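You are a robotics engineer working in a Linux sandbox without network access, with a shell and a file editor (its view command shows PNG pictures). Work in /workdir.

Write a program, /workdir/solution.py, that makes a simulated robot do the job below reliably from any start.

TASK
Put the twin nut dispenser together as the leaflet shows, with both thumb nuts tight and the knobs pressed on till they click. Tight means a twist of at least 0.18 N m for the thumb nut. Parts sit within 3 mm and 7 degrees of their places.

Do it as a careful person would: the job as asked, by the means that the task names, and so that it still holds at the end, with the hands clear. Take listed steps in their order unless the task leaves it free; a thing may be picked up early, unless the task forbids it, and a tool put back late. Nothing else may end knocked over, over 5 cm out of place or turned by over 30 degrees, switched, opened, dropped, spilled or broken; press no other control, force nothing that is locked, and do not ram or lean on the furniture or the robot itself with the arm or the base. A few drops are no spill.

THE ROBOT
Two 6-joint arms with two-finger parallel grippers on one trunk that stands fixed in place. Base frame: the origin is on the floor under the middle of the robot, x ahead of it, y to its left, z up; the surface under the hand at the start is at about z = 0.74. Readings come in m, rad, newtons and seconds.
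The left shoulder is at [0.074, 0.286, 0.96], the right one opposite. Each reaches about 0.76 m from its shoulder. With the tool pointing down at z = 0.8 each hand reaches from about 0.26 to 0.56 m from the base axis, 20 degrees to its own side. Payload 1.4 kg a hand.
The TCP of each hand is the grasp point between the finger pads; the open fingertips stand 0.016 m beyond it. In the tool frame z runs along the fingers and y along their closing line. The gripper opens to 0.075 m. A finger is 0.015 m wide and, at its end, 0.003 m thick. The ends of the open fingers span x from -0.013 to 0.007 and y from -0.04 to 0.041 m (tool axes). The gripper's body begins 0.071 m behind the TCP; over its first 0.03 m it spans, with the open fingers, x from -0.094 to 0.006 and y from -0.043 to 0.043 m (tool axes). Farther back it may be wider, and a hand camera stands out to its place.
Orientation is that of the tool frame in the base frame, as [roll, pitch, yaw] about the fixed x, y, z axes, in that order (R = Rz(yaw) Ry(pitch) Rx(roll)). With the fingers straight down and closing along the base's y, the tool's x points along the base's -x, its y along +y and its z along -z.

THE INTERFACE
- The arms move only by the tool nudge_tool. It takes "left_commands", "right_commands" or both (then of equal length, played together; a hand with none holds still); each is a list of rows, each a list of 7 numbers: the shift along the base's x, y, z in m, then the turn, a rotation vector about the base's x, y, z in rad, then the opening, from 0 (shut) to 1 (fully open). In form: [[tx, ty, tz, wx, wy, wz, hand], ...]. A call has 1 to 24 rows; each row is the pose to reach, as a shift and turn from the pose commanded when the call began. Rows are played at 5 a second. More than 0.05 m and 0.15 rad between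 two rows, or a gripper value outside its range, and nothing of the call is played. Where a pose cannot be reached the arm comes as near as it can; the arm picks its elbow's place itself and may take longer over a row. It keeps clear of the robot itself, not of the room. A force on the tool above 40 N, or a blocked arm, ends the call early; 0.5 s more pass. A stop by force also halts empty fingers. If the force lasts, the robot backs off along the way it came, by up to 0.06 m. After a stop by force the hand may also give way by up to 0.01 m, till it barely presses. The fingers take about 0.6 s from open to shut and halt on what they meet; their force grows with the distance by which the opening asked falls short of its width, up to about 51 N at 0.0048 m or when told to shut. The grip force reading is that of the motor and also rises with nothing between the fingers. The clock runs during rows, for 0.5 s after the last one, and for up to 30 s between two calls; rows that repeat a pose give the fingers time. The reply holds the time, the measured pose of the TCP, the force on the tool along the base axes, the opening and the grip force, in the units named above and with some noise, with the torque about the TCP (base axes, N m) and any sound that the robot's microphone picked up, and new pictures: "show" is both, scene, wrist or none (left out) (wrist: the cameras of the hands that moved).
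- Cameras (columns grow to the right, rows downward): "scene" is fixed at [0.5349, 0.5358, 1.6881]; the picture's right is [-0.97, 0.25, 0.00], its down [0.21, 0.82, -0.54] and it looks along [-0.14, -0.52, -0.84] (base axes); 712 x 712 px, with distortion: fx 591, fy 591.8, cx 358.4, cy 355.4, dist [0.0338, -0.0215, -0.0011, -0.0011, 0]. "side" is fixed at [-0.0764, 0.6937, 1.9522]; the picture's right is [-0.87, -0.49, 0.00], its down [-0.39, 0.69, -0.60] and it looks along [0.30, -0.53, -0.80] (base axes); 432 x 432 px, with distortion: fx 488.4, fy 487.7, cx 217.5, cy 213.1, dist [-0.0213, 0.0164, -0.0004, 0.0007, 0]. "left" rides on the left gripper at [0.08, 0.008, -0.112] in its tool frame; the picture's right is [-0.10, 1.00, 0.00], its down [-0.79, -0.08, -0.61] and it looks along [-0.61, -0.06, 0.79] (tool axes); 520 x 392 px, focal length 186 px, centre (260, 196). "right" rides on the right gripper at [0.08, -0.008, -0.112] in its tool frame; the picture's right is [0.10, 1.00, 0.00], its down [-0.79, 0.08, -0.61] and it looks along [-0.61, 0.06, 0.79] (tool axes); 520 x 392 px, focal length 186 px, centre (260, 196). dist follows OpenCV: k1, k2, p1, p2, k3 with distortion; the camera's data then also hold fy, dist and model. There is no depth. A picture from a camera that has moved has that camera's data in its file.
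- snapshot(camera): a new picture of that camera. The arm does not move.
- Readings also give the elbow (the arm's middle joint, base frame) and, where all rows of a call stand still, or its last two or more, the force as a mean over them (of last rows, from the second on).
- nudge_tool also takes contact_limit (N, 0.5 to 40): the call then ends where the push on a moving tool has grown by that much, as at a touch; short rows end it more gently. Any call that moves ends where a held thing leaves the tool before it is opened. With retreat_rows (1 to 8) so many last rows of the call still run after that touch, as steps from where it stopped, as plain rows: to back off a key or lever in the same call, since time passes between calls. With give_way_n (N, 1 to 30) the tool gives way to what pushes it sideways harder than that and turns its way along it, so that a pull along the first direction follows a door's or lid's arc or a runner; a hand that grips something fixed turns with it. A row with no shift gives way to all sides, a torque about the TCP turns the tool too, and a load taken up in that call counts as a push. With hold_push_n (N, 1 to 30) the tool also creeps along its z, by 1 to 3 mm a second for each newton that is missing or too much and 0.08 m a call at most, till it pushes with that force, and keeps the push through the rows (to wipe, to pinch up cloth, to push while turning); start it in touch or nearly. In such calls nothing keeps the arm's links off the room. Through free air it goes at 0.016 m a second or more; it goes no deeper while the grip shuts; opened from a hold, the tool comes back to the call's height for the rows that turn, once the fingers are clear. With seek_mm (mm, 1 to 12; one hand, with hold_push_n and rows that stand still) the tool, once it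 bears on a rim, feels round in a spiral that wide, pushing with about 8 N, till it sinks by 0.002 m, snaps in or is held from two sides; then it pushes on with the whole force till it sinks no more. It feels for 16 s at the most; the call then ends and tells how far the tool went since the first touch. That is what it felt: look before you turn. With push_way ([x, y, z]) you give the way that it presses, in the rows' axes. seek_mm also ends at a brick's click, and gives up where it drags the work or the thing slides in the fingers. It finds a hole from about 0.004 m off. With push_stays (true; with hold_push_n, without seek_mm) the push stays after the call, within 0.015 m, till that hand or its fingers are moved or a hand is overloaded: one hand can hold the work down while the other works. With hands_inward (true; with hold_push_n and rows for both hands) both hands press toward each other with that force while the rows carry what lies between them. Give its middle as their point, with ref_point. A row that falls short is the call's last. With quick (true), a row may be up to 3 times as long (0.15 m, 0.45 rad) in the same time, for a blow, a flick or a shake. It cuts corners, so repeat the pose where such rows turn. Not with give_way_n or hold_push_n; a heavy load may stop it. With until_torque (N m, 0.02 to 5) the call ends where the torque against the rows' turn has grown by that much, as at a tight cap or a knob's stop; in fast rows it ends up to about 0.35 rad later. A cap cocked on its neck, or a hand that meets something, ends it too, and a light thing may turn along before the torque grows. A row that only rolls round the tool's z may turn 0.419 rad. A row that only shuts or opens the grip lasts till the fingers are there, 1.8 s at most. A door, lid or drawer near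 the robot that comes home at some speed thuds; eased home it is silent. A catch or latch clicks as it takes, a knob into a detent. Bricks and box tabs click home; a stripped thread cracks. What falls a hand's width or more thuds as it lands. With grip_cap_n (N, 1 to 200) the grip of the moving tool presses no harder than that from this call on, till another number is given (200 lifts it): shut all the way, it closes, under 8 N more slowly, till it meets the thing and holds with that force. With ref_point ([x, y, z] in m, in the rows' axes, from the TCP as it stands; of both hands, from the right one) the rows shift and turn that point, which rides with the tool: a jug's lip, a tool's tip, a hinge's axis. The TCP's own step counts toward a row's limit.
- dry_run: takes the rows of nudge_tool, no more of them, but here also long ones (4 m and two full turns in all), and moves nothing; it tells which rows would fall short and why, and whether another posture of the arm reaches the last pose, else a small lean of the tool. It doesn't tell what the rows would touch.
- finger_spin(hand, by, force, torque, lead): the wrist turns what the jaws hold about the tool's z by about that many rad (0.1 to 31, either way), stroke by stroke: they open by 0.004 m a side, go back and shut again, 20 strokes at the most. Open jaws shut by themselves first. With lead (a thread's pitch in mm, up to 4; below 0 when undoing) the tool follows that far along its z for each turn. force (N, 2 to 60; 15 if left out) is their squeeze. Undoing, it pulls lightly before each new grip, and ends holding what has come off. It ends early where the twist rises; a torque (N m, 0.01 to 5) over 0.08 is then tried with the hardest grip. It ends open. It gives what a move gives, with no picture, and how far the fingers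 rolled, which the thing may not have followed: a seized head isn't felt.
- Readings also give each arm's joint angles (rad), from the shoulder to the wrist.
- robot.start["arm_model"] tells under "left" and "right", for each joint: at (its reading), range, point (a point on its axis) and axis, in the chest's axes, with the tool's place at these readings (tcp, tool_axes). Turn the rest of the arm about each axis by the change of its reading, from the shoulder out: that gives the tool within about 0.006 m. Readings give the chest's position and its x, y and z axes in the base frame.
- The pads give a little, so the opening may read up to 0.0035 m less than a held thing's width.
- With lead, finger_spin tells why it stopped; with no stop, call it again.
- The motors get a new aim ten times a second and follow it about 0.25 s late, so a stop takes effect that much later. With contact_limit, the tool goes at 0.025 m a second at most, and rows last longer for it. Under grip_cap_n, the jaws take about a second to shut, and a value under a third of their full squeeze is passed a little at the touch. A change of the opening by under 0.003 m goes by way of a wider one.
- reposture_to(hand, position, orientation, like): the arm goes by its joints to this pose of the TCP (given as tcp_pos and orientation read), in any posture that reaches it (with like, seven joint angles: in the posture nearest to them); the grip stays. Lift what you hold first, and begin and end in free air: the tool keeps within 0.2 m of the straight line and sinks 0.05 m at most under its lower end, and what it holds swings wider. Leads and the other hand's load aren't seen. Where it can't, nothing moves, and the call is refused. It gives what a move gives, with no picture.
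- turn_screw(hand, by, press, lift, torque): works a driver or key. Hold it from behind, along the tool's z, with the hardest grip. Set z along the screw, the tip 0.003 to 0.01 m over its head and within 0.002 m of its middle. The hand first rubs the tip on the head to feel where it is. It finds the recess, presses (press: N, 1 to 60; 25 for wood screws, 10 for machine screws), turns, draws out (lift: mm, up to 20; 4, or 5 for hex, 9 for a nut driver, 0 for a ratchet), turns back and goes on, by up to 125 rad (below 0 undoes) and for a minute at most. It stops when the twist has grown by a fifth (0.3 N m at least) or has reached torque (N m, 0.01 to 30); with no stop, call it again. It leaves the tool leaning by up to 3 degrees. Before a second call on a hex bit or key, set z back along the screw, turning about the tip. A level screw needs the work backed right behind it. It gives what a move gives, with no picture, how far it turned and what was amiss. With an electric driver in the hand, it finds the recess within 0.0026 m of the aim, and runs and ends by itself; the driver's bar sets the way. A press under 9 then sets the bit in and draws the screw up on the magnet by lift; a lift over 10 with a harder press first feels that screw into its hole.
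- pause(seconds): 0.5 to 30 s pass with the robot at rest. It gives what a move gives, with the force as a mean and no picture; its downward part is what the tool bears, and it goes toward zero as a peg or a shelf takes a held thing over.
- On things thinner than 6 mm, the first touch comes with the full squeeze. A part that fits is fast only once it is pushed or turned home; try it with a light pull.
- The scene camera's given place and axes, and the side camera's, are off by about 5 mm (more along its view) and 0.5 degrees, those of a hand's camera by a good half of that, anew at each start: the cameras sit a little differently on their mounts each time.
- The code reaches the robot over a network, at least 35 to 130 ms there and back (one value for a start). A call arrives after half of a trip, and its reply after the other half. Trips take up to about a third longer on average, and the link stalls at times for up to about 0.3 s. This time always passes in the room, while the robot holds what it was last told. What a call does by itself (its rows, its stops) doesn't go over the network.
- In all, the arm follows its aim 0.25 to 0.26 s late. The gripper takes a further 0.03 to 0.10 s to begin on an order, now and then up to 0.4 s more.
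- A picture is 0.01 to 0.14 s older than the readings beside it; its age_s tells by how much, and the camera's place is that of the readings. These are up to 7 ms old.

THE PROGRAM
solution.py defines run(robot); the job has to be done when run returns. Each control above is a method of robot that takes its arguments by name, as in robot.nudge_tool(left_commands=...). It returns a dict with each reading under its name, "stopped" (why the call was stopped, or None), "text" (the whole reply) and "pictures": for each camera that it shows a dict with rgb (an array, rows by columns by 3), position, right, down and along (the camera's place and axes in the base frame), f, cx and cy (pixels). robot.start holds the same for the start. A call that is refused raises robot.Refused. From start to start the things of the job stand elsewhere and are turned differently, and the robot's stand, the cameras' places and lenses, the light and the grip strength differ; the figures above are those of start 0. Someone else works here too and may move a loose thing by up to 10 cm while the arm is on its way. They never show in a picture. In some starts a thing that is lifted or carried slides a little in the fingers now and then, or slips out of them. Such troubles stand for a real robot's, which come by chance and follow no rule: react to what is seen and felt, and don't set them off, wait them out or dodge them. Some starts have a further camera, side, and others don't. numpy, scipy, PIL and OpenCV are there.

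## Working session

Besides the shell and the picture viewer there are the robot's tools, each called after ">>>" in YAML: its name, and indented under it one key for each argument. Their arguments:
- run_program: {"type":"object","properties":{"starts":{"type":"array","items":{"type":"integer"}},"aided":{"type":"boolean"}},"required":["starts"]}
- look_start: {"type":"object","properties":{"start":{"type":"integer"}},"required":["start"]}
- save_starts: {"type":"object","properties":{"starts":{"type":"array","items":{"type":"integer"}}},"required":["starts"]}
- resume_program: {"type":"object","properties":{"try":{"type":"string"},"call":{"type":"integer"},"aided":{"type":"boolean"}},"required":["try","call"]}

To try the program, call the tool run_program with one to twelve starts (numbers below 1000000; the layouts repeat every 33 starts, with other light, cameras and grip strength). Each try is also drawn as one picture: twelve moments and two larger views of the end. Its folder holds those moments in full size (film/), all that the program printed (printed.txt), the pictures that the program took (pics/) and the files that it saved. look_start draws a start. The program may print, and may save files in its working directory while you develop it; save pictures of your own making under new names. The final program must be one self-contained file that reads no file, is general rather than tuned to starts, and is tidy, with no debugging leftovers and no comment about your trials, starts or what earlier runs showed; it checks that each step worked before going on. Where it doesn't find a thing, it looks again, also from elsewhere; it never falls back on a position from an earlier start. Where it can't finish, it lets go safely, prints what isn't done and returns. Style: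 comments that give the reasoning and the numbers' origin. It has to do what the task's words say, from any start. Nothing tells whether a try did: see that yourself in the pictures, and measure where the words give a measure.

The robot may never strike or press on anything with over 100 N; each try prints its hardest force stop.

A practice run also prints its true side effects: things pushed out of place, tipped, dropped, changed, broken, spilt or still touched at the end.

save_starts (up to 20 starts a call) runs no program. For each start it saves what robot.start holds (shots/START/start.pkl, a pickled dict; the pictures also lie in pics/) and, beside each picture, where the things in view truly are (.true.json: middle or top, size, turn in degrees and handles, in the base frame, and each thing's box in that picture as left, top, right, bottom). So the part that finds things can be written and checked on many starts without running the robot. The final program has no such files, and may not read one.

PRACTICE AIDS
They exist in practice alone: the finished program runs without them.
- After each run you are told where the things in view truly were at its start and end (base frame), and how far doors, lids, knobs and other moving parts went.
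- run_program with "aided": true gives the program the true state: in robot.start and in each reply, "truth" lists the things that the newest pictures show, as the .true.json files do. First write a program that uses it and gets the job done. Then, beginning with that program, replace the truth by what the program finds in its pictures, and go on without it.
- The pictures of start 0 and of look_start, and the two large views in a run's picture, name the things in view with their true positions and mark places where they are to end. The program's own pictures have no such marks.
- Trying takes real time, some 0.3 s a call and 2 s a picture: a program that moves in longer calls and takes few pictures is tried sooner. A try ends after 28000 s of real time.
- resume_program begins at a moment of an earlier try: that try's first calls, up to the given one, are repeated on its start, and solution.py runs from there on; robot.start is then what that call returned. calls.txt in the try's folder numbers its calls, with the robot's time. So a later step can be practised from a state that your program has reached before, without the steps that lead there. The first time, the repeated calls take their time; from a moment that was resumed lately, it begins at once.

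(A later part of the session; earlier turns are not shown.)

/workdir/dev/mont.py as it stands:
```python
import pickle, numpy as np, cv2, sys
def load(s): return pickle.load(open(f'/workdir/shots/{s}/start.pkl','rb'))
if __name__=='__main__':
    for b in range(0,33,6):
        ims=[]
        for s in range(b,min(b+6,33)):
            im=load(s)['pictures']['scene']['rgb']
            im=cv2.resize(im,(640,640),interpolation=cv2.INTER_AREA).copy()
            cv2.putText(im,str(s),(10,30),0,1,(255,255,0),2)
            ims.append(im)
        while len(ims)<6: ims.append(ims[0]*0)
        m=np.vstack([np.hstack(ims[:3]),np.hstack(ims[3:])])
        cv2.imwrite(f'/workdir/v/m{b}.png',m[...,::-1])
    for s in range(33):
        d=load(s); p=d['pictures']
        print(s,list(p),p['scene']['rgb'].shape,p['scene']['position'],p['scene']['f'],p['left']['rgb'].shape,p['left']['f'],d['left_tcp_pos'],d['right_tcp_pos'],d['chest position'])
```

View /workdir/v/m0.png

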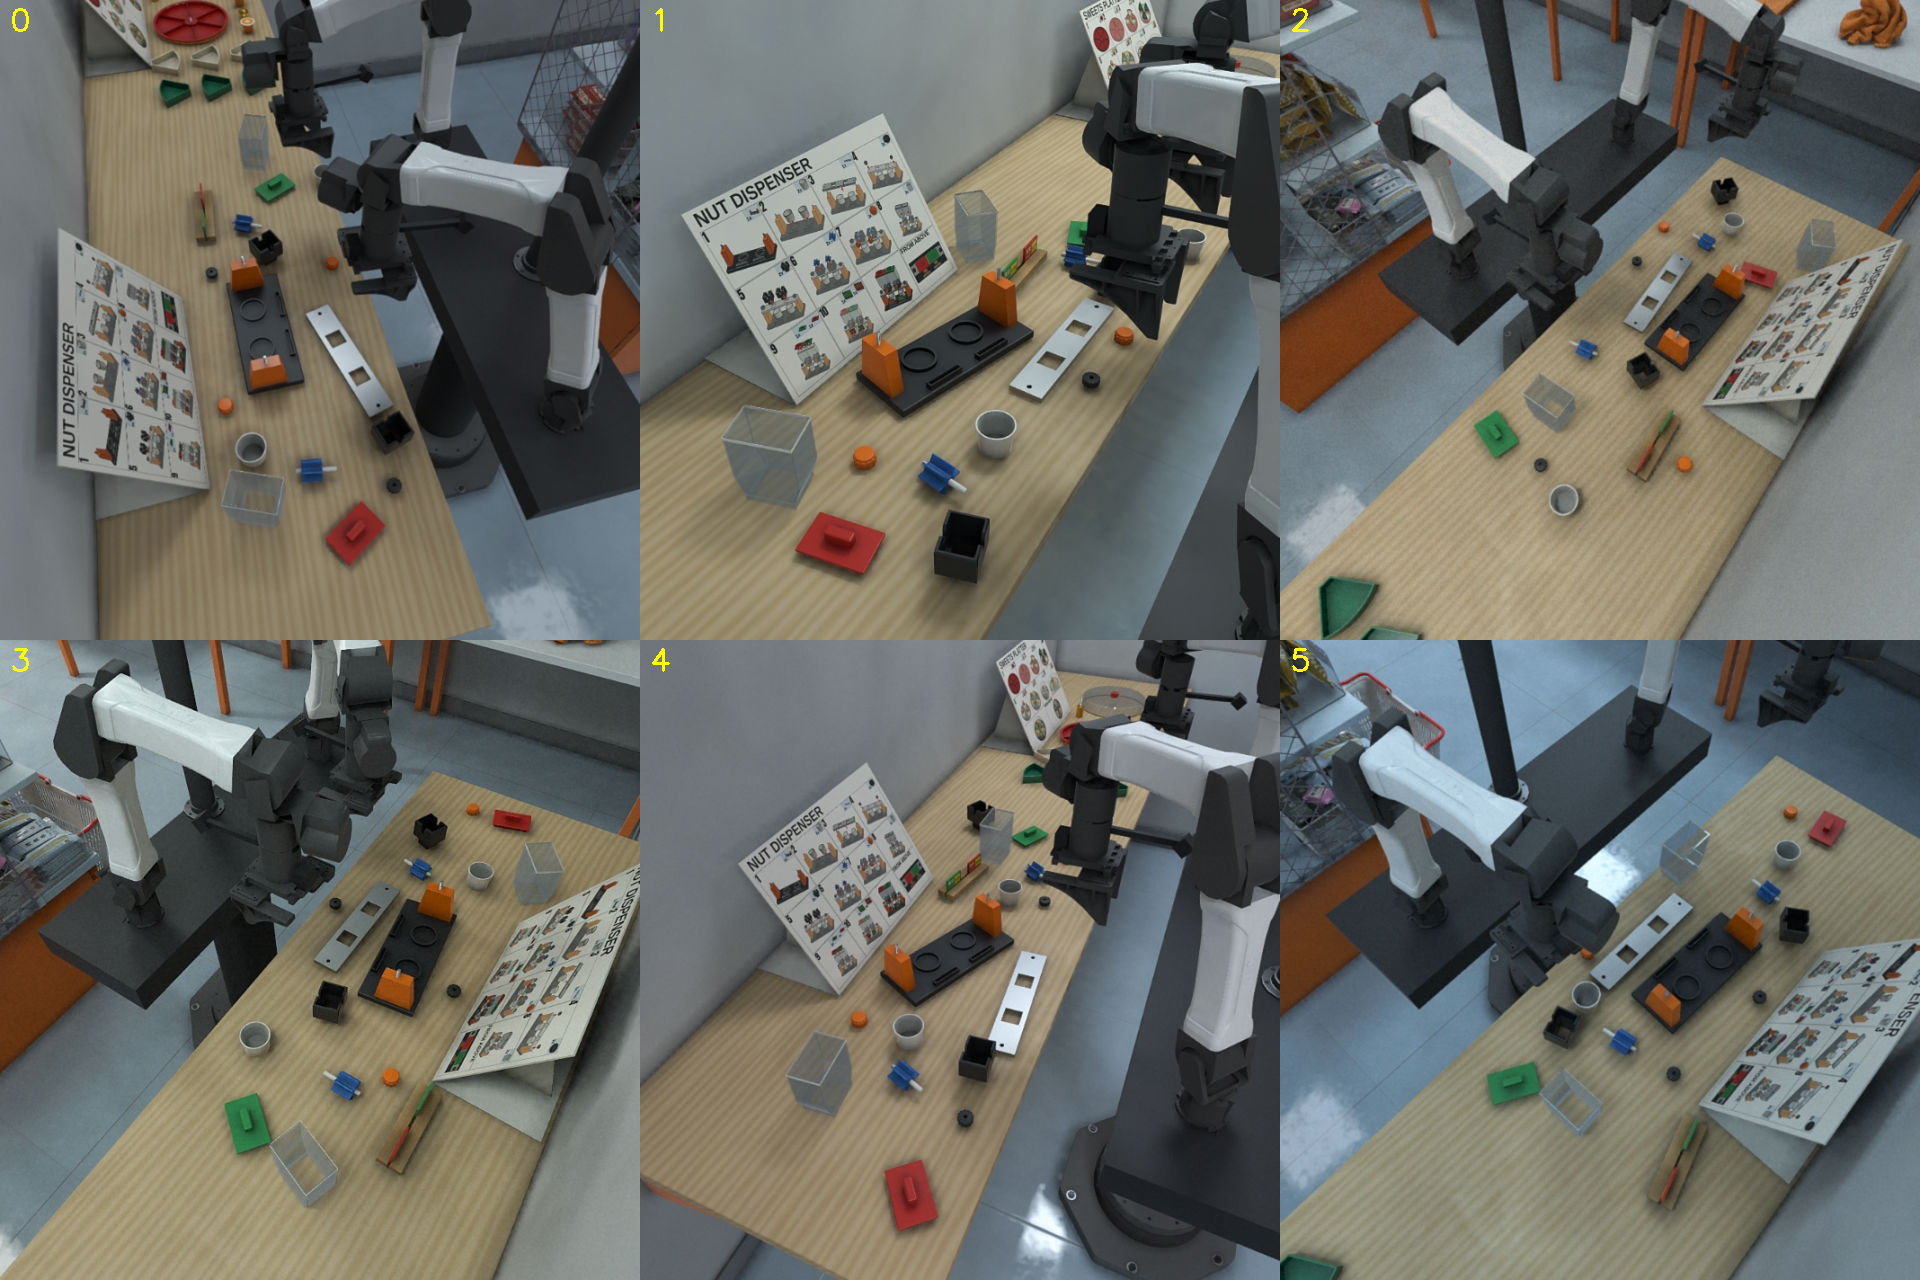

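View /workdir/v/m6.png

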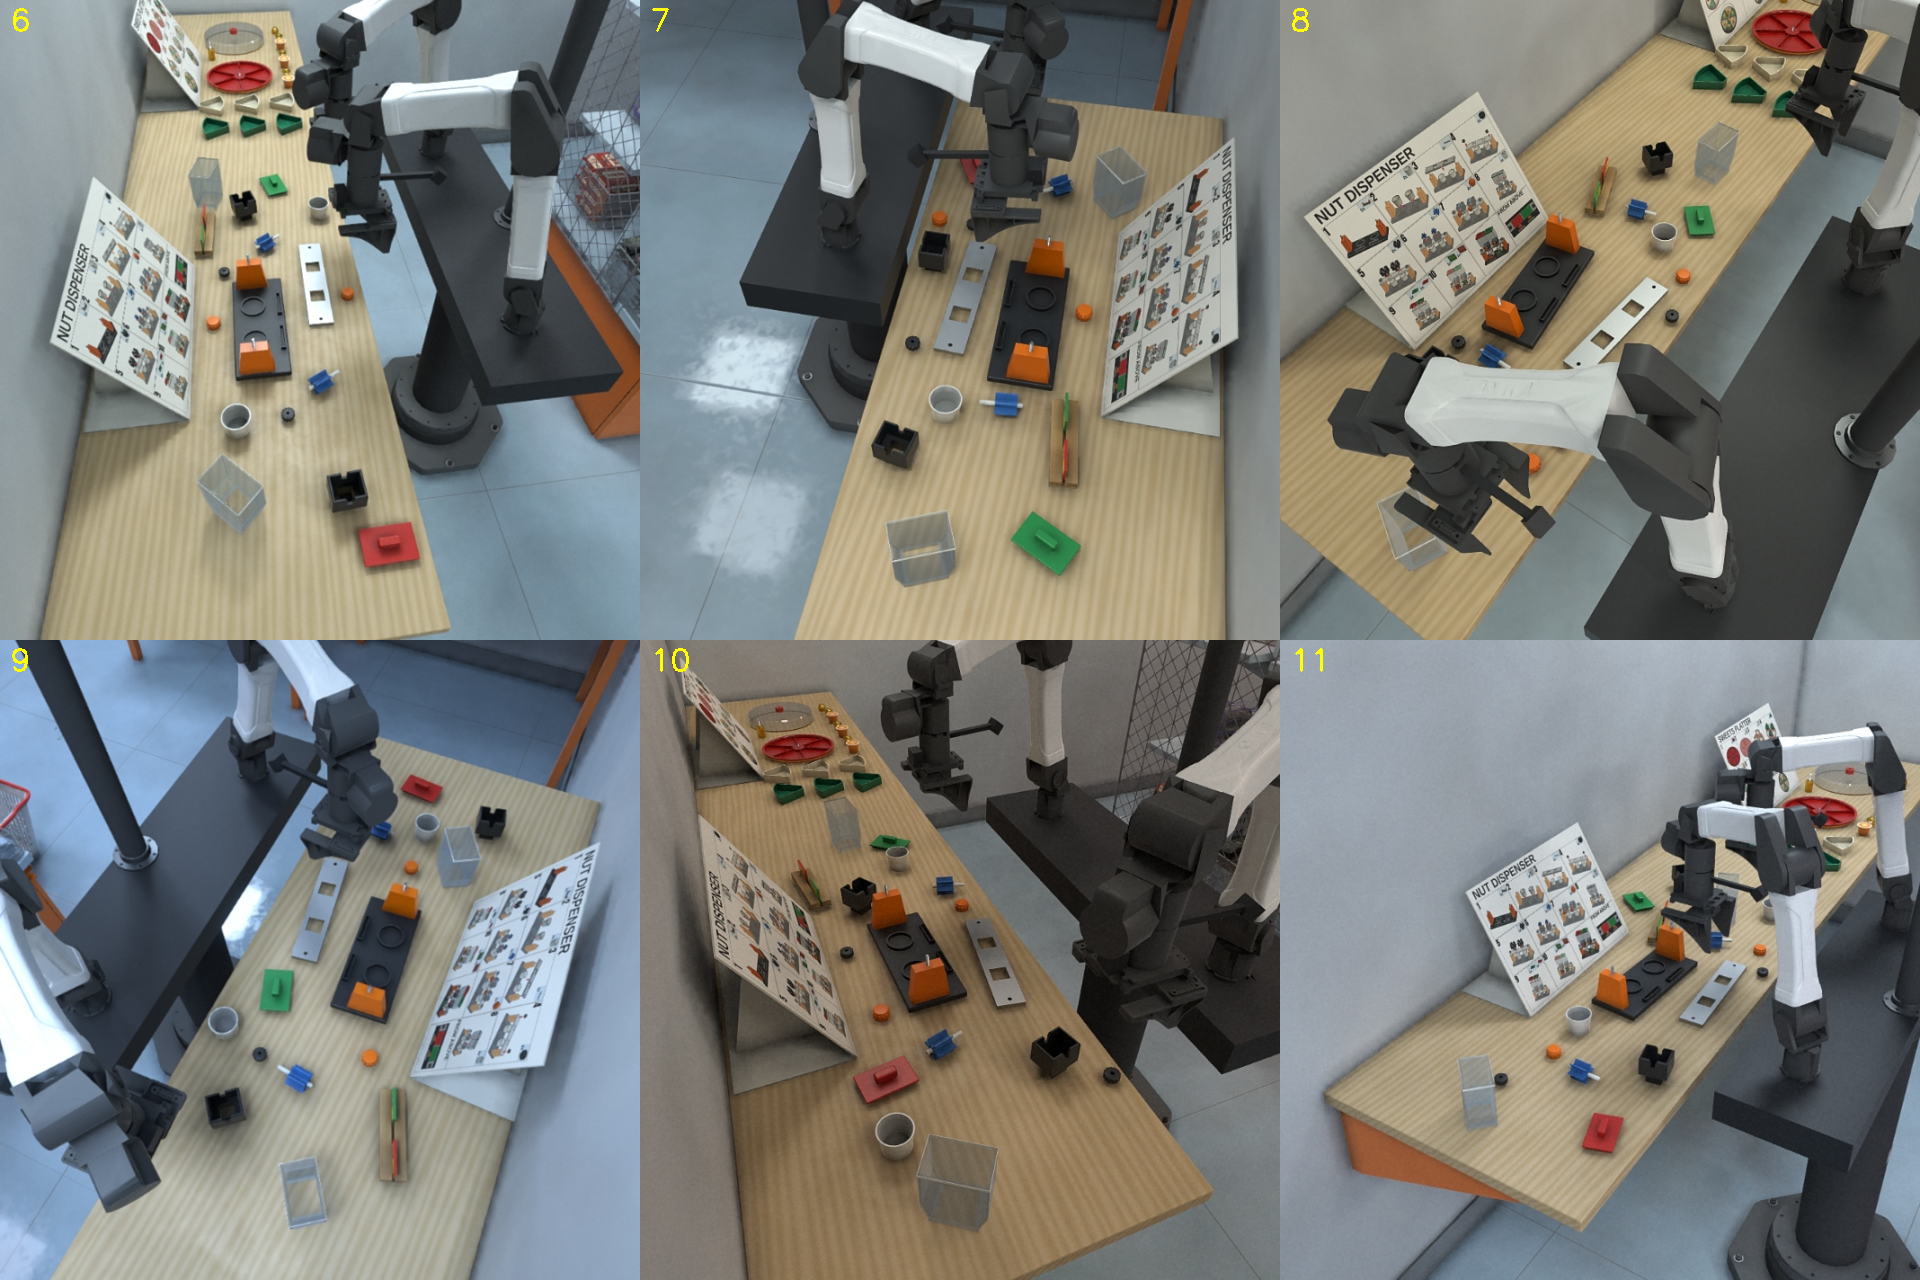

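```bash
cd /workdir; cat > dev/truth.py <<'E'
import json, glob, numpy as np
def truth(s):
    out=[]
    for f in glob.glob(f'/workdir/shots/{s}/pics/*.true.json'):
        for t in json.load(open(f))['things']:
            if not any(o['name']==t['name'] and o['centre']==t['centre'] for o in out): out.append(t)
    return out
if __name__=='__main__':
    from collections import defaultdict
    D=defaultdict(list)
    for s in range(33):
        T=truth(s)
        for t in T: D[t['name']].append((s,*t['centre'],t['yaw'],t['tilt'],*t['size']))
        print(s,len(T),end='; ')
    print()
    for n,v in D.items():
        v=np.array(v)
        print(n,len(v),'x',v[:,1].min(),v[:,1].max(),'y',v[:,2].min(),v[:,2].max(),'|y|min',abs(v[:,2]).min(),'z',v[:,3].min(),v[:,3].max(),'yaw',v[:,4].min(),v[:,4].max(),'tilt',set(v[:,5]),set(map(tuple,v[:,6:].tolist())))
    for n in ['dispenser stand','bridge plate','red price ticket','green price ticket','wheel housing','paddle wheel']:
        print(n,[(int(a[0]),a[1],a[2],a[4]) for a in D[n]])
E
python3 dev/truth.py
```

```text
0 16; 1 16; 2 16; 3 16; 4 16; 5 16; 6 16; 7 16; 8 16; 9 16; 10 16; 11 16; 12 16; 13 16; 14 16; 15 16; 16 16; 17 16; 18 16; 19 16; 20 16; 21 16; 22 16; 23 16; 24 16; 25 16; 26 16; 27 16; 28 16; 29 16; 30 16; 31 16; 32 16; 
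dispenser stand 33 x 0.407 0.595 y -0.341 0.326 |y|min 0.001 z 0.795 0.795 yaw -114.0 111.0 tilt {np.float64(0.0)} {(0.27, 0.113, 0.11)}
bridge plate 33 x 0.267 0.44 y -0.3 0.35 |y|min 0.001 z 0.745 0.745 yaw -106.0 106.0 tilt {np.float64(0.0)} {(0.262, 0.054, 0.01)}
catch cup 66 x 0.23 0.698 y -0.548 0.737 |y|min 0.021 z 0.761 0.761 yaw -177.0 180.0 tilt {np.float64(0.0)} {(0.054, 0.054, 0.042)}
wheel housing 66 x 0.211 0.735 y -0.643 0.587 |y|min 0.089 z 0.771 0.771 yaw -175.0 177.0 tilt {np.float64(0.0)} {(0.058, 0.048, 0.063)}
paddle wheel 66 x 0.323 0.58 y -0.524 0.656 |y|min 0.002 z 0.758 0.758 yaw -121.0 -52.0 tilt {np.float64(90.0)} {(0.04, 0.036, 0.072)}
hopper 66 x 0.301 0.734 y -0.805 0.763 |y|min 0.01 z 0.794 0.794 yaw -178.0 179.0 tilt {np.float64(0.0)} {(0.086, 0.055, 0.108)}
red hopper lid 33 x 0.244 0.69 y 0.038 0.788 |y|min 0.038 z 0.754 0.754 yaw -168.0 175.0 tilt {np.float64(0.0)} {(0.088, 0.057, 0.028)}
red price ticket 33 x 0.497 0.72 y -0.615 -0.018 |y|min 0.018 z 0.769 0.769 yaw -115.0 -58.0 tilt {np.float64(0.0)} {(0.054, 0.004, 0.042)}
green hopper lid 33 x 0.302 0.705 y -0.743 -0.039 |y|min 0.039 z 0.754 0.754 yaw -159.0 166.0 tilt {np.float64(0.0)} {(0.088, 0.057, 0.028)}
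green price ticket 33 x 0.489 0.715 y -0.529 0.066 |y|min 0.056 z 0.769 0.769 yaw -115.0 -58.0 tilt {np.float64(0.0)} {(0.054, 0.004, 0.042)}
thumb nut 33 x 0.199 0.649 y -0.125 0.598 |y|min 0.033 z 0.748 0.748 yaw -177.0 158.0 tilt {np.float64(0.0)} {(0.026, 0.026, 0.016)}
wheel knob 33 x 0.197 0.674 y -0.233 0.552 |y|min 0.08 z 0.749 0.749 yaw -179.0 167.0 tilt {np.float64(0.0)} {(0.03, 0.03, 0.018)}
dispenser stand [(0, 0.503, -0.05, -90.0), (1, 0.583, 0.018, -105.0), (2, 0.527, -0.013, -91.0), (3, 0.49, -0.037, -83.0), (4, 0.554, 0.062, -114.0), (5, 0.484, -0.001, -94.0), (6, 0.554, 0.15, -90.0), (7, 0.407, -0.341, -90.0), (8, 0.595, -0.039, -82.0), (9, 0.465, 0.039, -85.0), (10, 0.487, -0.041, -89.0), (11, 0.501, 0.061, -94.0), (12, 0.572, 0.05, -81.0), (13, 0.495, 0.1, -90.0), (14, 0.491, -0.09, -90.0), (15, 0.536, 0.164, -95.0), (16, 0.493, -0.135, -90.0), (17, 0.58, 0.032, 74.0), (18, 0.425, 0.01, -68.0), (19, 0.522, 0.27, -82.0), (20, 0.474, 0.181, 111.0), (21, 0.511, -0.088, -89.0), (22, 0.566, -0.055, -94.0), (23, 0.472, -0.052, -87.0), (24, 0.501, -0.017, -90.0), (25, 0.512, -0.006, 81.0), (26, 0.491, -0.085, -91.0), (27, 0.508, 0.045, -87.0), (28, 0.481, 0.109, -88.0), (29, 0.444, 0.326, -93.0), (30, 0.587, -0.019, 80.0), (31, 0.497, -0.011, -97.0), (32, 0.516, 0.054, -102.0)]
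bridge plate [(0, 0.352, 0.053, -76.0), (1, 0.44, -0.1, -91.0), (2, 0.408, 0.004, -84.0), (3, 0.364, -0.022, -91.0), (4, 0.386, 0.112, 95.0), (5, 0.357, -0.022, -91.0), (6, 0.418, 0.031, -91.0), (7, 0.284, -0.3, -94.0), (8, 0.416, -0.049, -96.0), (9, 0.311, 0.102, -81.0), (10, 0.343, 0.017, -99.0), (11, 0.353, 0.011, 93.0), (12, 0.436, 0.027, -87.0), (13, 0.357, -0.01, 106.0), (14, 0.341, -0.041, -82.0), (15, 0.425, 0.05, -90.0), (16, 0.379, -0.091, -96.0), (17, 0.431, 0.031, -97.0), (18, 0.267, 0.012, -89.0), (19, 0.399, 0.326, -91.0), (20, 0.289, 0.15, -106.0), (21, 0.35, -0.033, -95.0), (22, 0.431, 0.024, -93.0), (23, 0.28, -0.059, -90.0), (24, 0.377, -0.007, -87.0), (25, 0.362, -0.024, -90.0), (26, 0.384, -0.156, -88.0), (27, 0.363, 0.081, -105.0), (28, 0.339, 0.056, -95.0), (29, 0.325, 0.35, -90.0), (30, 0.427, -0.034, -92.0), (31, 0.321, 0.001, -77.0), (32, 0.378, -0.096, 86.0)]
red price ticket [(0, 0.574, -0.439, -95.0), (1, 0.602, -0.286, -87.0), (2, 0.629, -0.37, -84.0), (3, 0.652, -0.397, -90.0), (4, 0.624, -0.236, -101.0), (5, 0.69, -0.351, -76.0), (6, 0.671, -0.214, -93.0), (7, 0.497, -0.615, -85.0), (8, 0.667, -0.39, -69.0), (9, 0.629, -0.316, -69.0), (10, 0.634, -0.398, -82.0), (11, 0.6, -0.215, -73.0), (12, 0.678, -0.327, -97.0), (13, 0.594, -0.236, -89.0), (14, 0.583, -0.44, -88.0), (15, 0.605, -0.27, -110.0), (16, 0.623, -0.436, -58.0), (17, 0.632, -0.285, -83.0), (18, 0.498, -0.352, -115.0), (19, 0.584, -0.024, -69.0), (20, 0.566, -0.208, -89.0), (21, 0.712, -0.383, -91.0), (22, 0.72, -0.344, -87.0), (23, 0.572, -0.411, -81.0), (24, 0.605, -0.305, -94.0), (25, 0.639, -0.342, -91.0), (26, 0.587, -0.368, -90.0), (27, 0.59, -0.299, -89.0), (28, 0.617, -0.266, -91.0), (29, 0.513, -0.018, -80.0), (30, 0.65, -0.33, -92.0), (31, 0.675, -0.345, -67.0), (32, 0.59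, -0.256, -93.0)]
green price ticket [(0, 0.581, -0.353, -95.0), (1, 0.597, -0.2, -87.0), (2, 0.62, -0.284, -84.0), (3, 0.652, -0.311, -90.0), (4, 0.641, -0.151, -101.0), (5, 0.669, -0.268, -76.0), (6, 0.675, -0.128, -93.0), (7, 0.489, -0.529, -85.0), (8, 0.636, -0.309, -69.0), (9, 0.598, -0.236, -69.0), (10, 0.622, -0.313, -82.0), (11, 0.574, -0.133, -73.0), (12, 0.688, -0.242, -97.0), (13, 0.592, -0.15, -89.0), (14, 0.58, -0.354, -88.0), (15, 0.635, -0.189, -110.0), (16, 0.577, -0.364, -58.0), (17, 0.622, -0.2, -83.0), (18, 0.535, -0.274, -115.0), (19, 0.554, 0.056, -69.0), (20, 0.563, -0.122, -89.0), (21, 0.714, -0.297, -91.0), (22, 0.715, -0.258, -87.0), (23, 0.559, -0.326, -81.0), (24, 0.611, -0.219, -94.0), (25, 0.641, -0.256, -91.0), (26, 0.587, -0.282, -90.0), (27, 0.589, -0.213, -89.0), (28, 0.619, -0.18, -91.0), (29, 0.498, 0.066, -80.0), (30, 0.654, -0.244, -92.0), (31, 0.641, -0.266, -67.0), (32, 0.595, -0.17, -93.0)]
wheel housing [(0, 0.323, 0.237, -164.0), (0, 0.458, -0.24, 22.0), (1, 0.37, 0.317, -73.0), (1, 0.439, -0.279, -88.0), (2, 0.362, 0.382, -127.0), (2, 0.515, -0.22, 160.0), (3, 0.375, 0.284, 157.0), (3, 0.427, -0.237, 104.0), (4, 0.395, 0.295, -84.0), (4, 0.694, -0.449, 155.0), (5, 0.571, 0.192, 122.0), (5, 0.377, -0.277, -73.0), (6, 0.432, 0.55, 3.0), (6, 0.57, -0.24, -165.0), (7, 0.211, -0.235, 89.0), (7, 0.235, -0.643, 169.0), (8, 0.619, 0.226, 2.0), (8, 0.585, -0.488, -128.0), (9, 0.575, 0.447, 12.0), (9, 0.34, -0.358, -140.0), (10, 0.363, 0.295, -165.0), (10, 0.539, -0.248, -148.0), (11, 0.326, 0.336, 11.0), (11, 0.643, -0.397, -43.0), (12, 0.675, 0.36, -18.0), (12, 0.509, -0.163, -105.0), (13, 0.371, 0.31, 152.0), (13, 0.388, -0.282, -104.0), (14, 0.522, 0.146, 111.0), (14, 0.397, -0.567, -107.0), (15, 0.663, 0.487, 109.0), (15, 0.528, -0.444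, 81.0), (16, 0.364, 0.197, 33.0), (16, 0.414, -0.51, 91.0), (17, 0.394, 0.336, 151.0), (17, 0.394, -0.246, 166.0), (18, 0.271, 0.234, -39.0), (18, 0.227, -0.328, 50.0), (19, 0.314, 0.349, 176.0), (19, 0.669, -0.089, 160.0), (20, 0.277, 0.468, -95.0), (20, 0.358, -0.209, 164.0), (21, 0.583, 0.433, 94.0), (21, 0.365, -0.356, -100.0), (22, 0.415, 0.227, -48.0), (22, 0.505, -0.266, -85.0), (23, 0.254, 0.246, 125.0), (23, 0.473, -0.251, 121.0), (24, 0.405, 0.403, 94.0), (24, 0.527, -0.211, -75.0), (25, 0.417, 0.197, 176.0), (25, 0.546, -0.215, -90.0), (26, 0.662, 0.315, -59.0), (26, 0.359, -0.491, 172.0), (27, 0.276, 0.49, 83.0), (27, 0.261, -0.427, 5.0), (28, 0.346, 0.333, -69.0), (28, 0.493, -0.095, 167.0), (29, 0.52, 0.587, -165.0), (29, 0.313, 0.154, -27.0), (30, 0.368, 0.166, 177.0), (30, 0.436, -0.234, -129.0), (31, 0.318, 0.233, -175.0), (31, 0.544, -0.476, -174.0), (32, 0.365, 0.295, -147.0), (32, 0.735, -0.223, -89.0)]
paddle wheel [(0, 0.468, 0.261, -100.0), (0, 0.485, -0.34, -117.0), (1, 0.451, 0.231, -97.0), (1, 0.52, -0.33, -82.0), (2, 0.411, 0.205, -90.0), (2, 0.368, -0.249, -79.0), (3, 0.397, 0.182, -100.0), (3, 0.521, -0.351, -91.0), (4, 0.494, 0.362, -109.0), (4, 0.478, -0.281, -119.0), (5, 0.475, 0.241, -95.0), (5, 0.466, -0.218, -81.0), (6, 0.436, 0.314, -63.0), (6, 0.518, -0.112, -56.0), (7, 0.414, 0.002, -55.0), (7, 0.384, -0.524, -85.0), (8, 0.559, 0.147, -92.0), (8, 0.537, -0.335, -79.0), (9, 0.345, 0.347, -92.0), (9, 0.42, -0.255, -96.0), (10, 0.509, 0.193, -74.0), (10, 0.337, -0.244, -105.0), (11, 0.444, 0.411, -91.0), (11, 0.436, -0.177, -61.0), (12, 0.388, 0.276, -89.0), (12, 0.541, -0.246, -90.0), (13, 0.537, 0.351, -107.0), (13, 0.503, -0.123, -92.0), (14, 0.497, 0.263, -96.0), (14, 0.489, -0.304, -68.0), (15, 0.58, 0.348, -83.0), (15, 0.506, -0.107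, -81.0), (16, 0.504, 0.239, -84.0), (16, 0.448, -0.324, -76.0), (17, 0.523, 0.306, -96.0), (17, 0.534, -0.278, -96.0), (18, 0.352, 0.338, -101.0), (18, 0.399, -0.215, -55.0), (19, 0.519, 0.595, -87.0), (19, 0.328, 0.041, -77.0), (20, 0.436, 0.386, -87.0), (20, 0.417, -0.14, -90.0), (21, 0.422, 0.274, -61.0), (21, 0.503, -0.345, -52.0), (22, 0.535, 0.287, -108.0), (22, 0.501, -0.386, -78.0), (23, 0.499, 0.254, -86.0), (23, 0.45, -0.347, -75.0), (24, 0.425, 0.224, -83.0), (24, 0.481, -0.304, -95.0), (25, 0.428, 0.295, -104.0), (25, 0.554, -0.283, -87.0), (26, 0.417, 0.126, -113.0), (26, 0.477, -0.373, -121.0), (27, 0.47, 0.286, -113.0), (27, 0.507, -0.245, -107.0), (28, 0.432, 0.428, -68.0), (28, 0.513, -0.213, -120.0), (29, 0.358, 0.656, -78.0), (29, 0.323, 0.06, -80.0), (30, 0.519, 0.204, -115.0), (30, 0.522, -0.339, -112.0), (31, 0.417, 0.18, -94.0), (31, 0.452, -0.342, -72.0), (32, 0.386, 0.382, -111.0), (32, 0.494, -0.134, -78.0)]
```

```bash
cd /workdir; python3 - <<'E'
import sys; sys.path.insert(0,'dev')
from mont import *
im=load(1)['pictures']['scene']['rgb'][110:460,30:480]
cv2.imwrite('v/a.png',cv2.resize(im,None,fx=3.5,fy=3.5,interpolation=cv2.INTER_CUBIC)[...,::-1])
E
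```

```text
(no output)
```

View /workdir/v/a.png

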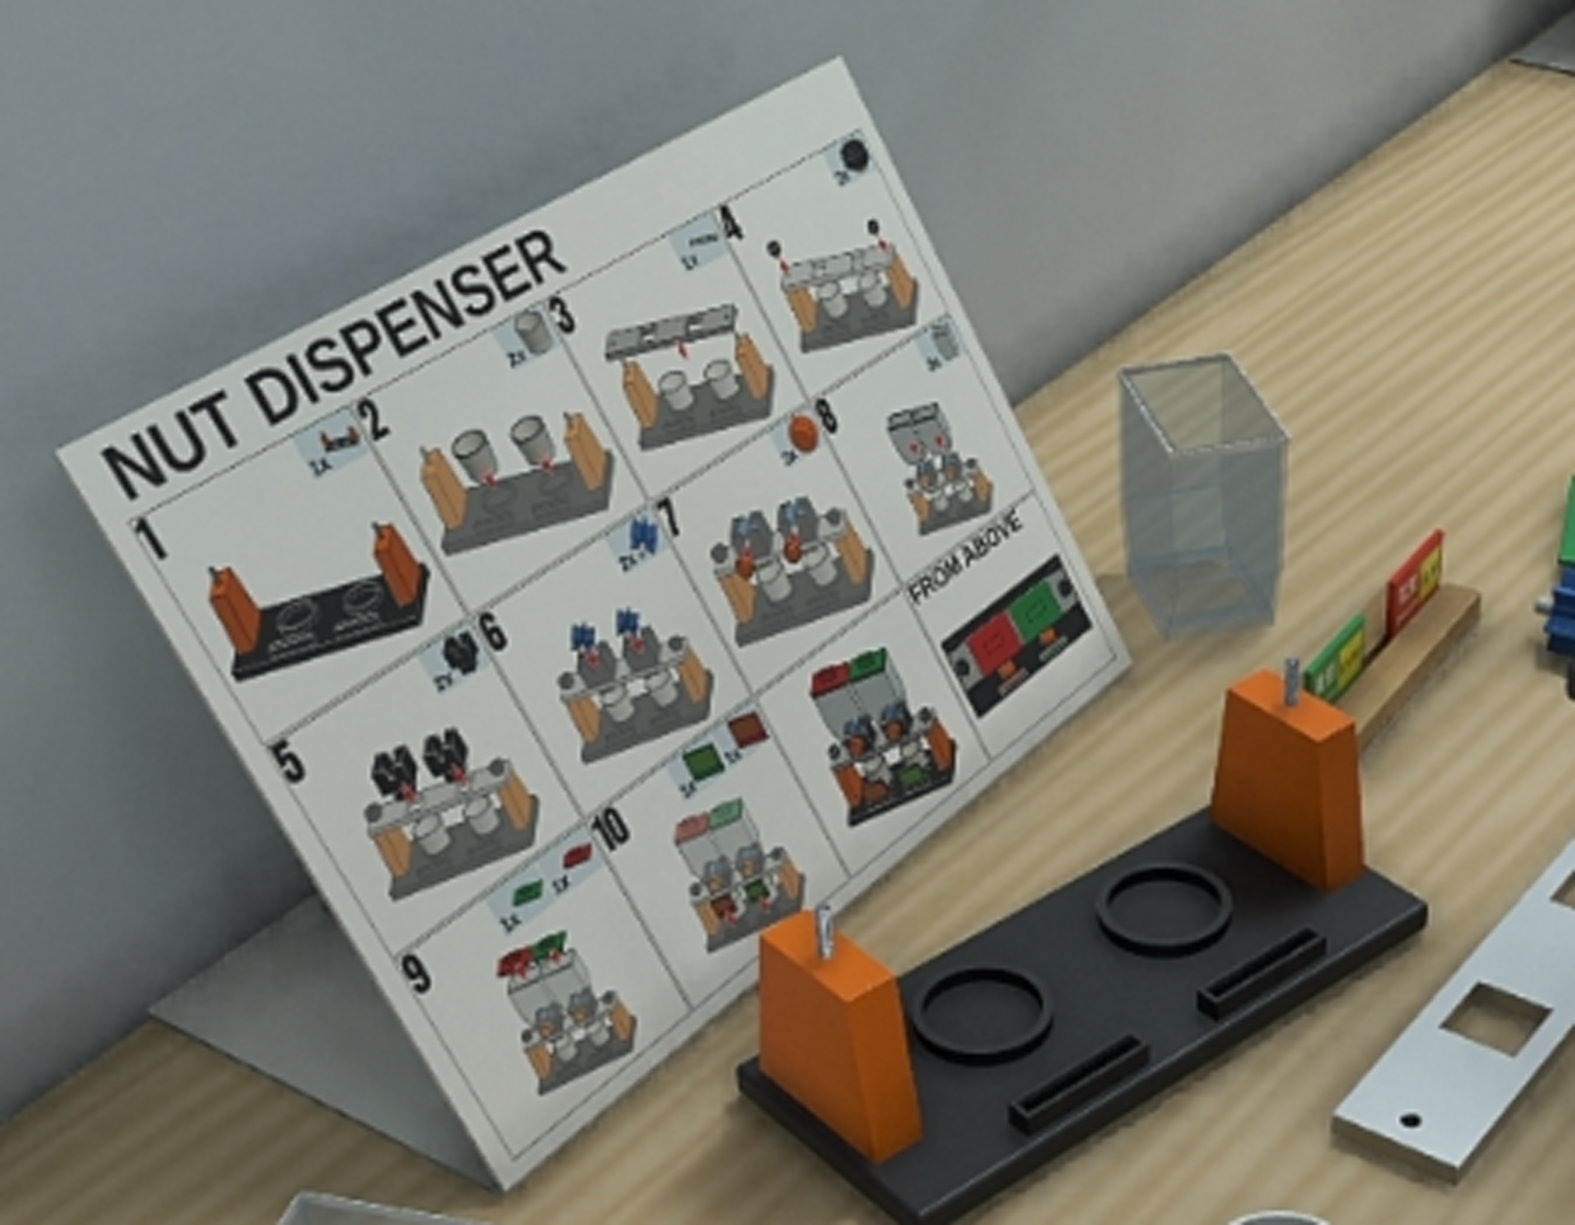

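>>> look_start:
  start: 19

```text
time_s: 0.0
left_tcp_pos: [0.166, 0.533, 0.9969]
left_orientation: [3.137, -0.009, -3.133]
left_wrist_force: [-0.4, 0.2, 0.2]
left_moment: [0.06, -0.02, 0.03]
left_width: 0.0752
left_grasp_force: 0.0
left_joint angles: [-0.993, 0.019, 0.0, 1.74, 1.381, 1.581, -0.984]
left_elbow: [0.074, 0.3211, 1.2239]
right_tcp_pos: [0.3126, -0.3575, 0.9651]
right_orientation: [-3.135, -0.018, 3.131]
right_wrist_force: [0.6, 0.4, 1.1]
right_moment: [-0.04, 0.02, 0.02]
right_width: 0.0752
right_grasp_force: 0.1
right_joint angles: [-0.187, 0.131, 0.0, 1.747, 1.279, 1.581, -0.176]
right_elbow: [0.1139, -0.3099, 1.2218]
chest position: [0.0, -0.0, 0.9599]
chest axes: [[1.0, -0.0004, 0.0], [0.0004, 1.0, 0.0], [0.0, 0.0, 1.0]]
pictures: runs/003_start19/pics/000_scene.png, runs/003_start19/pics/000_right.png, runs/003_start19/pics/000_left.png, runs/003_start19/pics/000_side.png
```

View /workdir/runs/003_start19/pics/000_scene.png

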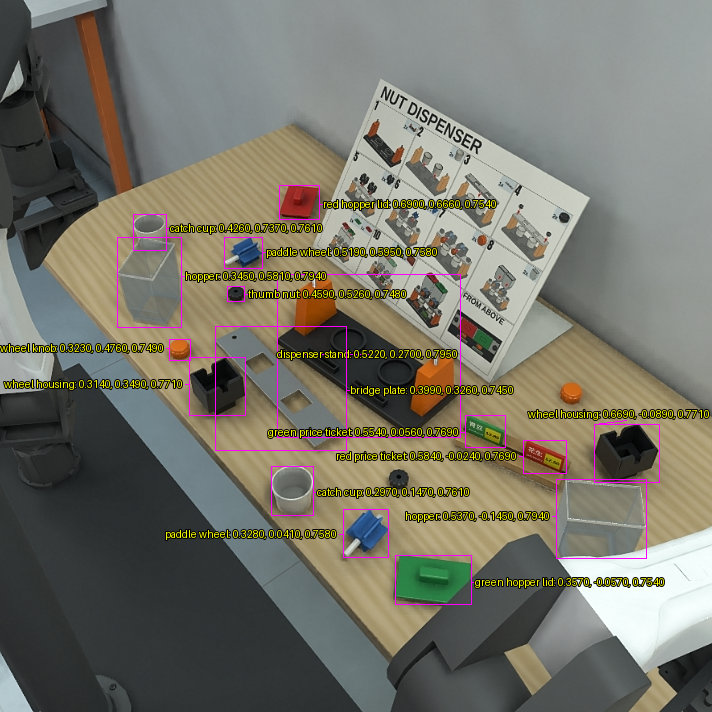

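```bash
cd /workdir; cat > dev/kin.py <<'E'
import numpy as np
from scipy.spatial.transform import Rotation as Rot
def rv(v): return Rot.from_rotvec(np.asarray(v,float)).as_matrix()
def lg(R): return Rot.from_matrix(R).as_rotvec()
def T_(R=np.eye(3),p=(0,0,0)):
    T=np.eye(4); T[:3,:3]=R; T[:3,3]=p; return T
def inv(T):
    return T_(T[:3,:3].T,-T[:3,:3].T@T[:3,3])
def fk_model(m,q,chest=np.array([0,0,0.96])):
    T=np.eye(4)
    for a,p,ax,qi in zip(m['at'],m['point'],m['axis'],q):
        ax=np.array(ax); 
        if not ax.any(): continue
        R=rv(ax/np.linalg.norm(ax)*(qi-a)); p=np.array(p)
        T=T@T_(R,p-R@p)
    return T_(p=chest)@T@T_(np.array(m['tool_axes']).T,m['tcp'])
def pts_model(m,q):
    T=np.eye(4); out=[]
    for a,p,ax,qi in zip(m['at'],m['point'],m['axis'],q):
        ax=np.array(ax); p=np.array(p)
        out.append((T[:3,:3]@p+T[:3,3],T[:3,:3]@ax))
        if not ax.any(): continue
        R=rv(ax/np.linalg.norm(ax)*(qi-a))
        T=T@T_(R,p-R@p)
    return out
if __name__=='__main__':
    import pickle
    np.set_printoptions(precision=4,suppress=True,linewidth=150)
    for s in (0,7,19):
      d=pickle.load(open(f'/workdir/shots/{s}/start.pkl','rb'))
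      for h in ('left','right'):
        m=d['arm_model'][h]
        q=[0,0,0,np.pi/2,np.pi/2,np.pi/2,0]
        print(h,[ (p.round(4).tolist(),a.round(3).tolist()) for p,a in pts_model(m,q)]); print(fk_model(m,q)[:3])
E
python3 dev/kin.py; python3 - <<'E'
import sys; sys.path.insert(0,'/workdir/dev')
from truth import *
for t in truth(7): print(t['name'],t['centre'],t['yaw'])
E
```

```text
left [([0.06, 0.3, -0.0409], [0.0, 0.0, -1.0]), ([0.08, 0.2999, 0.0], [0.0, 1.0, 0.0]), ([0.08, 0.2999, 0.0], [0.0, 0.0, 0.0]), ([0.08, 0.3, 0.264], [0.0, 1.0, 0.0]), ([0.325, 0.3, 0.324], [0.0, 1.0, 0.0]), ([0.3645, 0.3, 0.25], [1.0, 0.0, -0.0]), ([0.325, 0.2999, 0.2147], [0.0, 0.0, 1.0])]
[[-1.     -0.0001 -0.      0.281 ]
 [-0.0001  1.     -0.0001  0.3   ]
 [ 0.     -0.0001 -1.      1.0437]]
right [([0.06, -0.3, -0.0409], [0.0, 0.0, 1.0]), ([0.08, -0.3, 0.0], [-0.0, 1.0, 0.0]), ([0.08, -0.3, 0.0], [0.0, 0.0, 0.0]), ([0.08, -0.3, 0.2641], [-0.0, 1.0, 0.0]), ([0.325, -0.2999, 0.324], [-0.0, 1.0, -0.0]), ([0.3645, -0.3, 0.25], [-1.0, -0.0, 0.0]), ([0.325, -0.3, 0.2147], [-0.0, -0.0, -1.0])]
[[-1.     -0.     -0.0001  0.281 ]
 [-0.      1.     -0.0001 -0.3   ]
 [ 0.      0.     -1.      1.0437]]
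left [([0.06, 0.3, -0.0409], [0.0, 0.0, -1.0]), ([0.08, 0.3, 0.0], [0.0, 1.0, 0.0]), ([0.08, 0.3, 0.0], [0.0, 0.0, 0.0]), ([0.08, 0.2999, 0.264], [0.0, 1.0, 0.0]), ([0.325, 0.2999, 0.324], [0.0, 1.0, -0.0]), ([0.3645, 0.3, 0.25], [1.0, -0.0, 0.0]), ([0.325, 0.3, 0.2148], [-0.0, -0.0, 1.0])]
[[-1.      0.0001  0.0001  0.281 ]
 [ 0.0001  1.      0.      0.2999]
 [-0.0001  0.0001 -1.      1.0438]]
right [([0.06, -0.3, -0.0409], [0.0, 0.0, 1.0]), ([0.08, -0.2999, -0.0], [0.0, 1.0, 0.0]), ([0.08, -0.2999, -0.0], [0.0, 0.0, 0.0]), ([0.0801, -0.3, 0.264], [0.0, 1.0, 0.0]), ([0.325, -0.3, 0.3239], [0.0, 1.0, 0.0]), ([0.3645, -0.3, 0.2499], [-1.0, 0.0, 0.0]), ([0.325, -0.3001, 0.2146], [-0.0, -0.0, -1.0])]
[[-1.      0.0001 -0.0001  0.281 ]
 [ 0.0001  1.     -0.     -0.3001]
 [ 0.0001 -0.0001 -1.      1.0437]]
left [([0.06, 0.3, -0.0409], [0.0, 0.0, -1.0]), ([0.0799, 0.3, 0.0], [0.0, 1.0, 0.0]), ([0.0799, 0.3, 0.0], [0.0, 0.0, 0.0]), ([0.08, 0.3, 0.264], [0.0, 1.0, 0.0]), ([0.325, 0.3, 0.324], [0.0, 1.0, -0.0]), ([0.3644, 0.3, 0.25], [1.0, -0.0, -0.0]), ([0.325, 0.3, 0.2147], [0.0, 0.0, 1.0])]
[[-1.      0.0001 -0.0001  0.2809]
 [ 0.0001  1.     -0.0001  0.3   ]
 [ 0.0002 -0.0001 -1.      1.0437]]
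right [([0.06, -0.3, -0.0409], [0.0, 0.0, 1.0]), ([0.08, -0.3, 0.0], [0.0, 1.0, 0.0]), ([0.08, -0.3, 0.0], [0.0, 0.0, 0.0]), ([0.08, -0.2999, 0.264], [0.0, 1.0, 0.0]), ([0.325, -0.3, 0.324], [0.0, 1.0, 0.0]), ([0.3645, -0.3, 0.25], [-1.0, -0.0, -0.0]), ([0.3249, -0.3, 0.2147], [0.0, -0.0, -1.0])]
[[-1.      0.      0.0001  0.2809]
 [ 0.      1.     -0.     -0.3   ]
 [-0.0001  0.     -1.      1.0437]]
dispenser stand [0.407, -0.341, 0.795] -90.0
bridge plate [0.284, -0.3, 0.745] -94.0
catch cup [0.306, 0.144, 0.761] 79.0
wheel housing [0.211, -0.235, 0.771] 89.0
paddle wheel [0.414, 0.002, 0.758] -55.0
hopper [0.531, -0.01, 0.794] -50.0
red hopper lid [0.244, 0.038, 0.754] -63.0
red price ticket [0.497, -0.615, 0.769] -85.0
catch cup [0.295, -0.548, 0.761] 16.0
wheel housing [0.235, -0.643, 0.771] 169.0
paddle wheel [0.384, -0.524, 0.758] -85.0
hopper [0.313, -0.805, 0.794] -157.0
green hopper lid [0.485, -0.743, 0.754] -27.0
green price ticket [0.489, -0.529, 0.769] -85.0
thumb nut [0.265, -0.125, 0.748] -157.0
wheel knob [0.197, -0.122, 0.749] 167.0
```

```bash
cd /workdir; cat > dev/base.py <<'E'
import numpy as np, pickle, os, time
from scipy.spatial.transform import Rotation as Rot
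np.set_printoptions(precision=4,suppress=True,linewidth=170)
def rv(v): return Rot.from_rotvec(np.asarray(v,float)).as_matrix()
def lg(R): return Rot.from_matrix(R).as_rotvec()
def T_(R=np.eye(3),p=(0,0,0)):
    T=np.eye(4); T[:3,:3]=R; T[:3,3]=p; return T
def inv(T): return T_(T[:3,:3].T,-T[:3,:3].T@T[:3,3])
def Rz(a): return rv([0,0,a])
def Ry(a): return rv([0,a,0])
def Rx(a): return rv([a,0,0])
DOWN=np.diag([-1.,1,-1])
D=np.pi/180
LIM=np.array([[-2.583,3.019],[-1.536,2.059],[0.035,3.054],[-1.536,1.536],[0.035,3.107],[-2.059,2.059]])
def ik(h,T):
    s=1 if h=='right' else -1
    x,z=T[:3,0],T[:3,2]
    W=T[:3,3]-0.1663*z-0.044*x-np.array([0.06,-0.3*s,0.96])
    az=np.arctan2(W[1],W[0]); r=np.array([np.cos(az),np.sin(az),0]); n=np.array([-r[1],r[0],0])
    a=np.arctan2(-z@r,-z[2]); th=np.arcsin(np.clip(z@n,-1,1))
    pr=W@r+0.074*np.sin(a)-0.02; pz=W[2]+0.074*np.cos(a)
    L1,L2=0.264,np.hypot(.245,.06); d=np.hypot(pr,pz)
    slack=L1+L2-d
    dd=min(d,L1+L2-1e-6)
    q1=np.arctan2(pr,pz)-np.arccos(np.clip((L1*L1+dd*dd-L2*L2)/(2*L1*dd),-1,1))
    el=np.pi-np.arccos(np.clip((L1*L1+L2*L2-dd*dd)/(2*L1*L2),-1,1))
    q3=el+np.arctan2(.06,.245)
    q4=a-q1-q3+np.pi
    M=(Rz(az)@Ry(a)@Rx(th)).T@T[:3,:3]@DOWN
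    q6=-s*np.arctan2(M[1,0],M[0,0])
    return np.array([s*az,q1,q3,q4,np.pi/2-s*th,q6]),slack
def fk(h,q):
    s=1 if h=='right' else -1
    T=T_(Rz(s*q[0]),[0.06,-0.3*s,0.96])@T_(Ry(q[1]),[.02,0,0])@T_(Ry(q[2]-np.pi/2),[0,0,.264])@T_(Ry(q[3]-np.pi/2),[.245,0,.06])@T_(Rx(-s*(q[4]-np.pi/2)),[0,0,-.074])@T_(Rz(-s*q[5]))@T_(DOWN,[-.044,0,-.1663])
    return T
def ok(h,T,m=0.03):
    q,sl=ik(h,T); return sl>0.003 and np.all(q>LIM[:,0]+m) and np.all(q<LIM[:,1]-m)
def pose(r,h): return T_(Rot.from_euler('xyz',r[h+'_orientation']).as_matrix(),r[h+'_tcp_pos'])
def qs(r,h): return np.array(r[h+'_joint angles'])[[0,1,3,4,5,6]]
class Bot:
    def __init__(s,robot):
        s.robot=robot; s.r=robot.start; s.log=[('start',{},robot.start)]
        s.open={h:min(1,s.r[h+'_width']/0.075) for h in('left','right')}
        s.cmd={h:pose(s.r,h) for h in('left','right')}
    def call(s,name,**k):
        r=getattr(s.robot,name)(**k); s.log.append((name,k,r))
        if 'left_tcp_pos' in r: s.r=r
        if r.get('stopped'): print('STOP',name,r['stopped'])
        return r
    def T(s,h): return pose(s.r,h)
    def shift(s,h,dp=(0,0,0),dw=(0,0,0),g=None,n=None,hold=0,step=0.04,**k):
        dp=np.array(dp,float); dw=np.array(dw,float)
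        if g is not None: s.open[h]=g
        if n is None: n=int(max(1,np.ceil(np.linalg.norm(dp)/step),np.ceil(np.linalg.norm(dw)/0.14)))
        rows=[[*(dp*i/n),*(dw*i/n),s.open[h]] for i in range(1,n+1)]
        rows+=[rows[-1]]*hold
        r=s.call('nudge_tool',**{h+'_commands':[list(map(float,x)) for x in rows]},**k)
        s.cmd[h]=T_(rv(dw)@s.cmd[h][:3,:3],s.cmd[h][:3,3]+dp)
        return r
    def go(s,h,T,**k):
        C=s.cmd[h]
        return s.shift(h,T[:3,3]-C[:3,3],lg(T[:3,:3]@C[:3,:3].T),**k)
    def snap(s,c): return s.call('snapshot',camera=c)['pictures'][c]
    def save(s,f='log.pkl'): pickle.dump(s.log,open(f,'wb'))
def Rt(yaw=0,tilt=0,roll=0): return Rz(yaw*D)@Ry(-tilt*D)@Rz(roll*D)@DOWN
if __name__=='__main__':
    for st in (0,7,19):
        d=pickle.load(open(f'/workdir/shots/{st}/start.pkl','rb'))
        for h in('left','right'):
            print(ik(h,pose(d,h)),qs(d,h),(inv(fk(h,qs(d,h)))@pose(d,h))[:3,3])
E
python3 dev/base.py
cat > solution.py <<'E'
import sys, os
sys.path.insert(0,'/workdir/dev')
from base import *
def run(robot):
    print(os.getcwd(), [a for a in dir(robot) if not a.startswith('_')])
    b=Bot(robot); h='right'
    try:
        for p,yaw,tilt in [((.36,-.34,1.0),0,20),((.46,-.34,1.0),0,50),((.52,-.40,.98),0,60),((.52,-.30,.98),0,60),((.52,-.20,.98),0,60),((.54,-.20,.93),0,50),((.54,-.30,.93),0,50),((.54,-.40,.93),0,50),((.40,-.34,1.0),0,20)]:
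            T=T_(Rt(yaw,tilt),p); print(ik(h,T))
            r=b.go(h,T,hold=2,show='both'); print(r['text'])
    finally: b.save()
E
```

```text
(array([0.8073, 0.3605, 1.4272, 1.3478, 1.5775, 0.7917]), np.float64(0.0882359352819625)) [0.806 0.361 1.428 1.347 1.576 0.792] [ 0.0002 -0.0001 -0.0003]
(array([-0.0963,  0.0735,  1.7879,  1.2788,  1.5833, -0.1139]), np.float64(0.14691843326375792)) [-0.096  0.075  1.785  1.279  1.583 -0.113] [ 0.0007 -0.0001  0.0003]
(array([0.8874, 0.5183, 1.1964, 1.4178, 1.5605, 0.8719]), np.float64(0.05785456058036986)) [0.887 0.517 1.199 1.417 1.56  0.871] [-0.0002 -0.0004 -0.0001]
(array([-0.1539,  0.1306,  1.5789,  1.4334,  1.5633, -0.1735]), np.float64(0.1113356689607507)) [-0.154  0.129  1.58   1.433  1.564 -0.173] [-0.0002  0.0001  0.0002]
(array([-0.9935,  0.0219,  1.7381,  1.3828,  1.5808, -0.985 ]), np.float64(0.13805650950152853)) [-0.993  0.019  1.74   1.381  1.581 -0.984] [0.     0.0002 0.0002]
(array([-0.1877,  0.1311,  1.7479,  1.2791,  1.5805, -0.1771]), np.float64(0.1397962954427323)) [-0.187  0.131  1.747  1.279  1.581 -0.176] [ 0.0003 -0.0001  0.0002]
```

```bash
cd /workdir; python3 - <<'E'
import sys; sys.path.insert(0,'dev')
from mont import *
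import numpy as np
p=load(7)['pictures']['scene']
def ray(u,v):
    d=p['along']+p['right']*(u-p['cx'])/p['f']+p['down']*(v-p['cy'])/p['f']; return d
k=712/640
for u,v in [(1104-640,412),(1120-640,232),(1219-640,436)]:
    d=ray(u*k,v*k); print(p['position']+d*(0.74-p['position'][2])/d[2])
for u,v in [(1238-640,338),(1235-640,140)]:
  for z in (.95,1.0):
    d=ray(u*k,v*k); print(p['position']+d*(z-p['position'][2])/d[2])
E
```

```text
[ 0.54909378 -0.48817668  0.74      ]
[ 0.54686095 -0.06936043  0.74      ]
[ 0.73678938 -0.49900295  0.74      ]
[ 0.71265467 -0.45916668  0.95      ]
[ 0.69881924 -0.49919246  1.        ]
[ 0.71529567 -0.01210765  0.95      ]
[ 0.70132224 -0.07549563  1.        ]
```

```bash
cd /workdir; cat > solution.py <<'E'
import sys, os
sys.path.insert(0,'/workdir/dev')
from base import *
def run(robot):
    print(os.getcwd(), [a for a in dir(robot) if not a.startswith('_')])
    b=Bot(robot); h='right'
    try:
        for p,yaw,tilt in [((.36,-.34,1.03),0,20),((.50,-.34,1.03),0,50),((.63,-.42,1.0),0,65),((.63,-.32,1.0),0,65),((.63,-.22,1.0),0,65),((.63,-.12,1.0),0,65),((.59,-.12,.92),0,50),((.59,-.22,.92),0,50),((.59,-.32,.92),0,50),((.59,-.42,.92),0,50),((.50,-.34,1.0),0,30),((.42,-.34,.92),0,0)]:
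            T=T_(Rt(yaw,tilt),p); print(ik(h,T))
            r=b.go(h,T,hold=2,show='wrist'); print(r['text'])
    finally: b.save()
E
```

```text
(no output)
```

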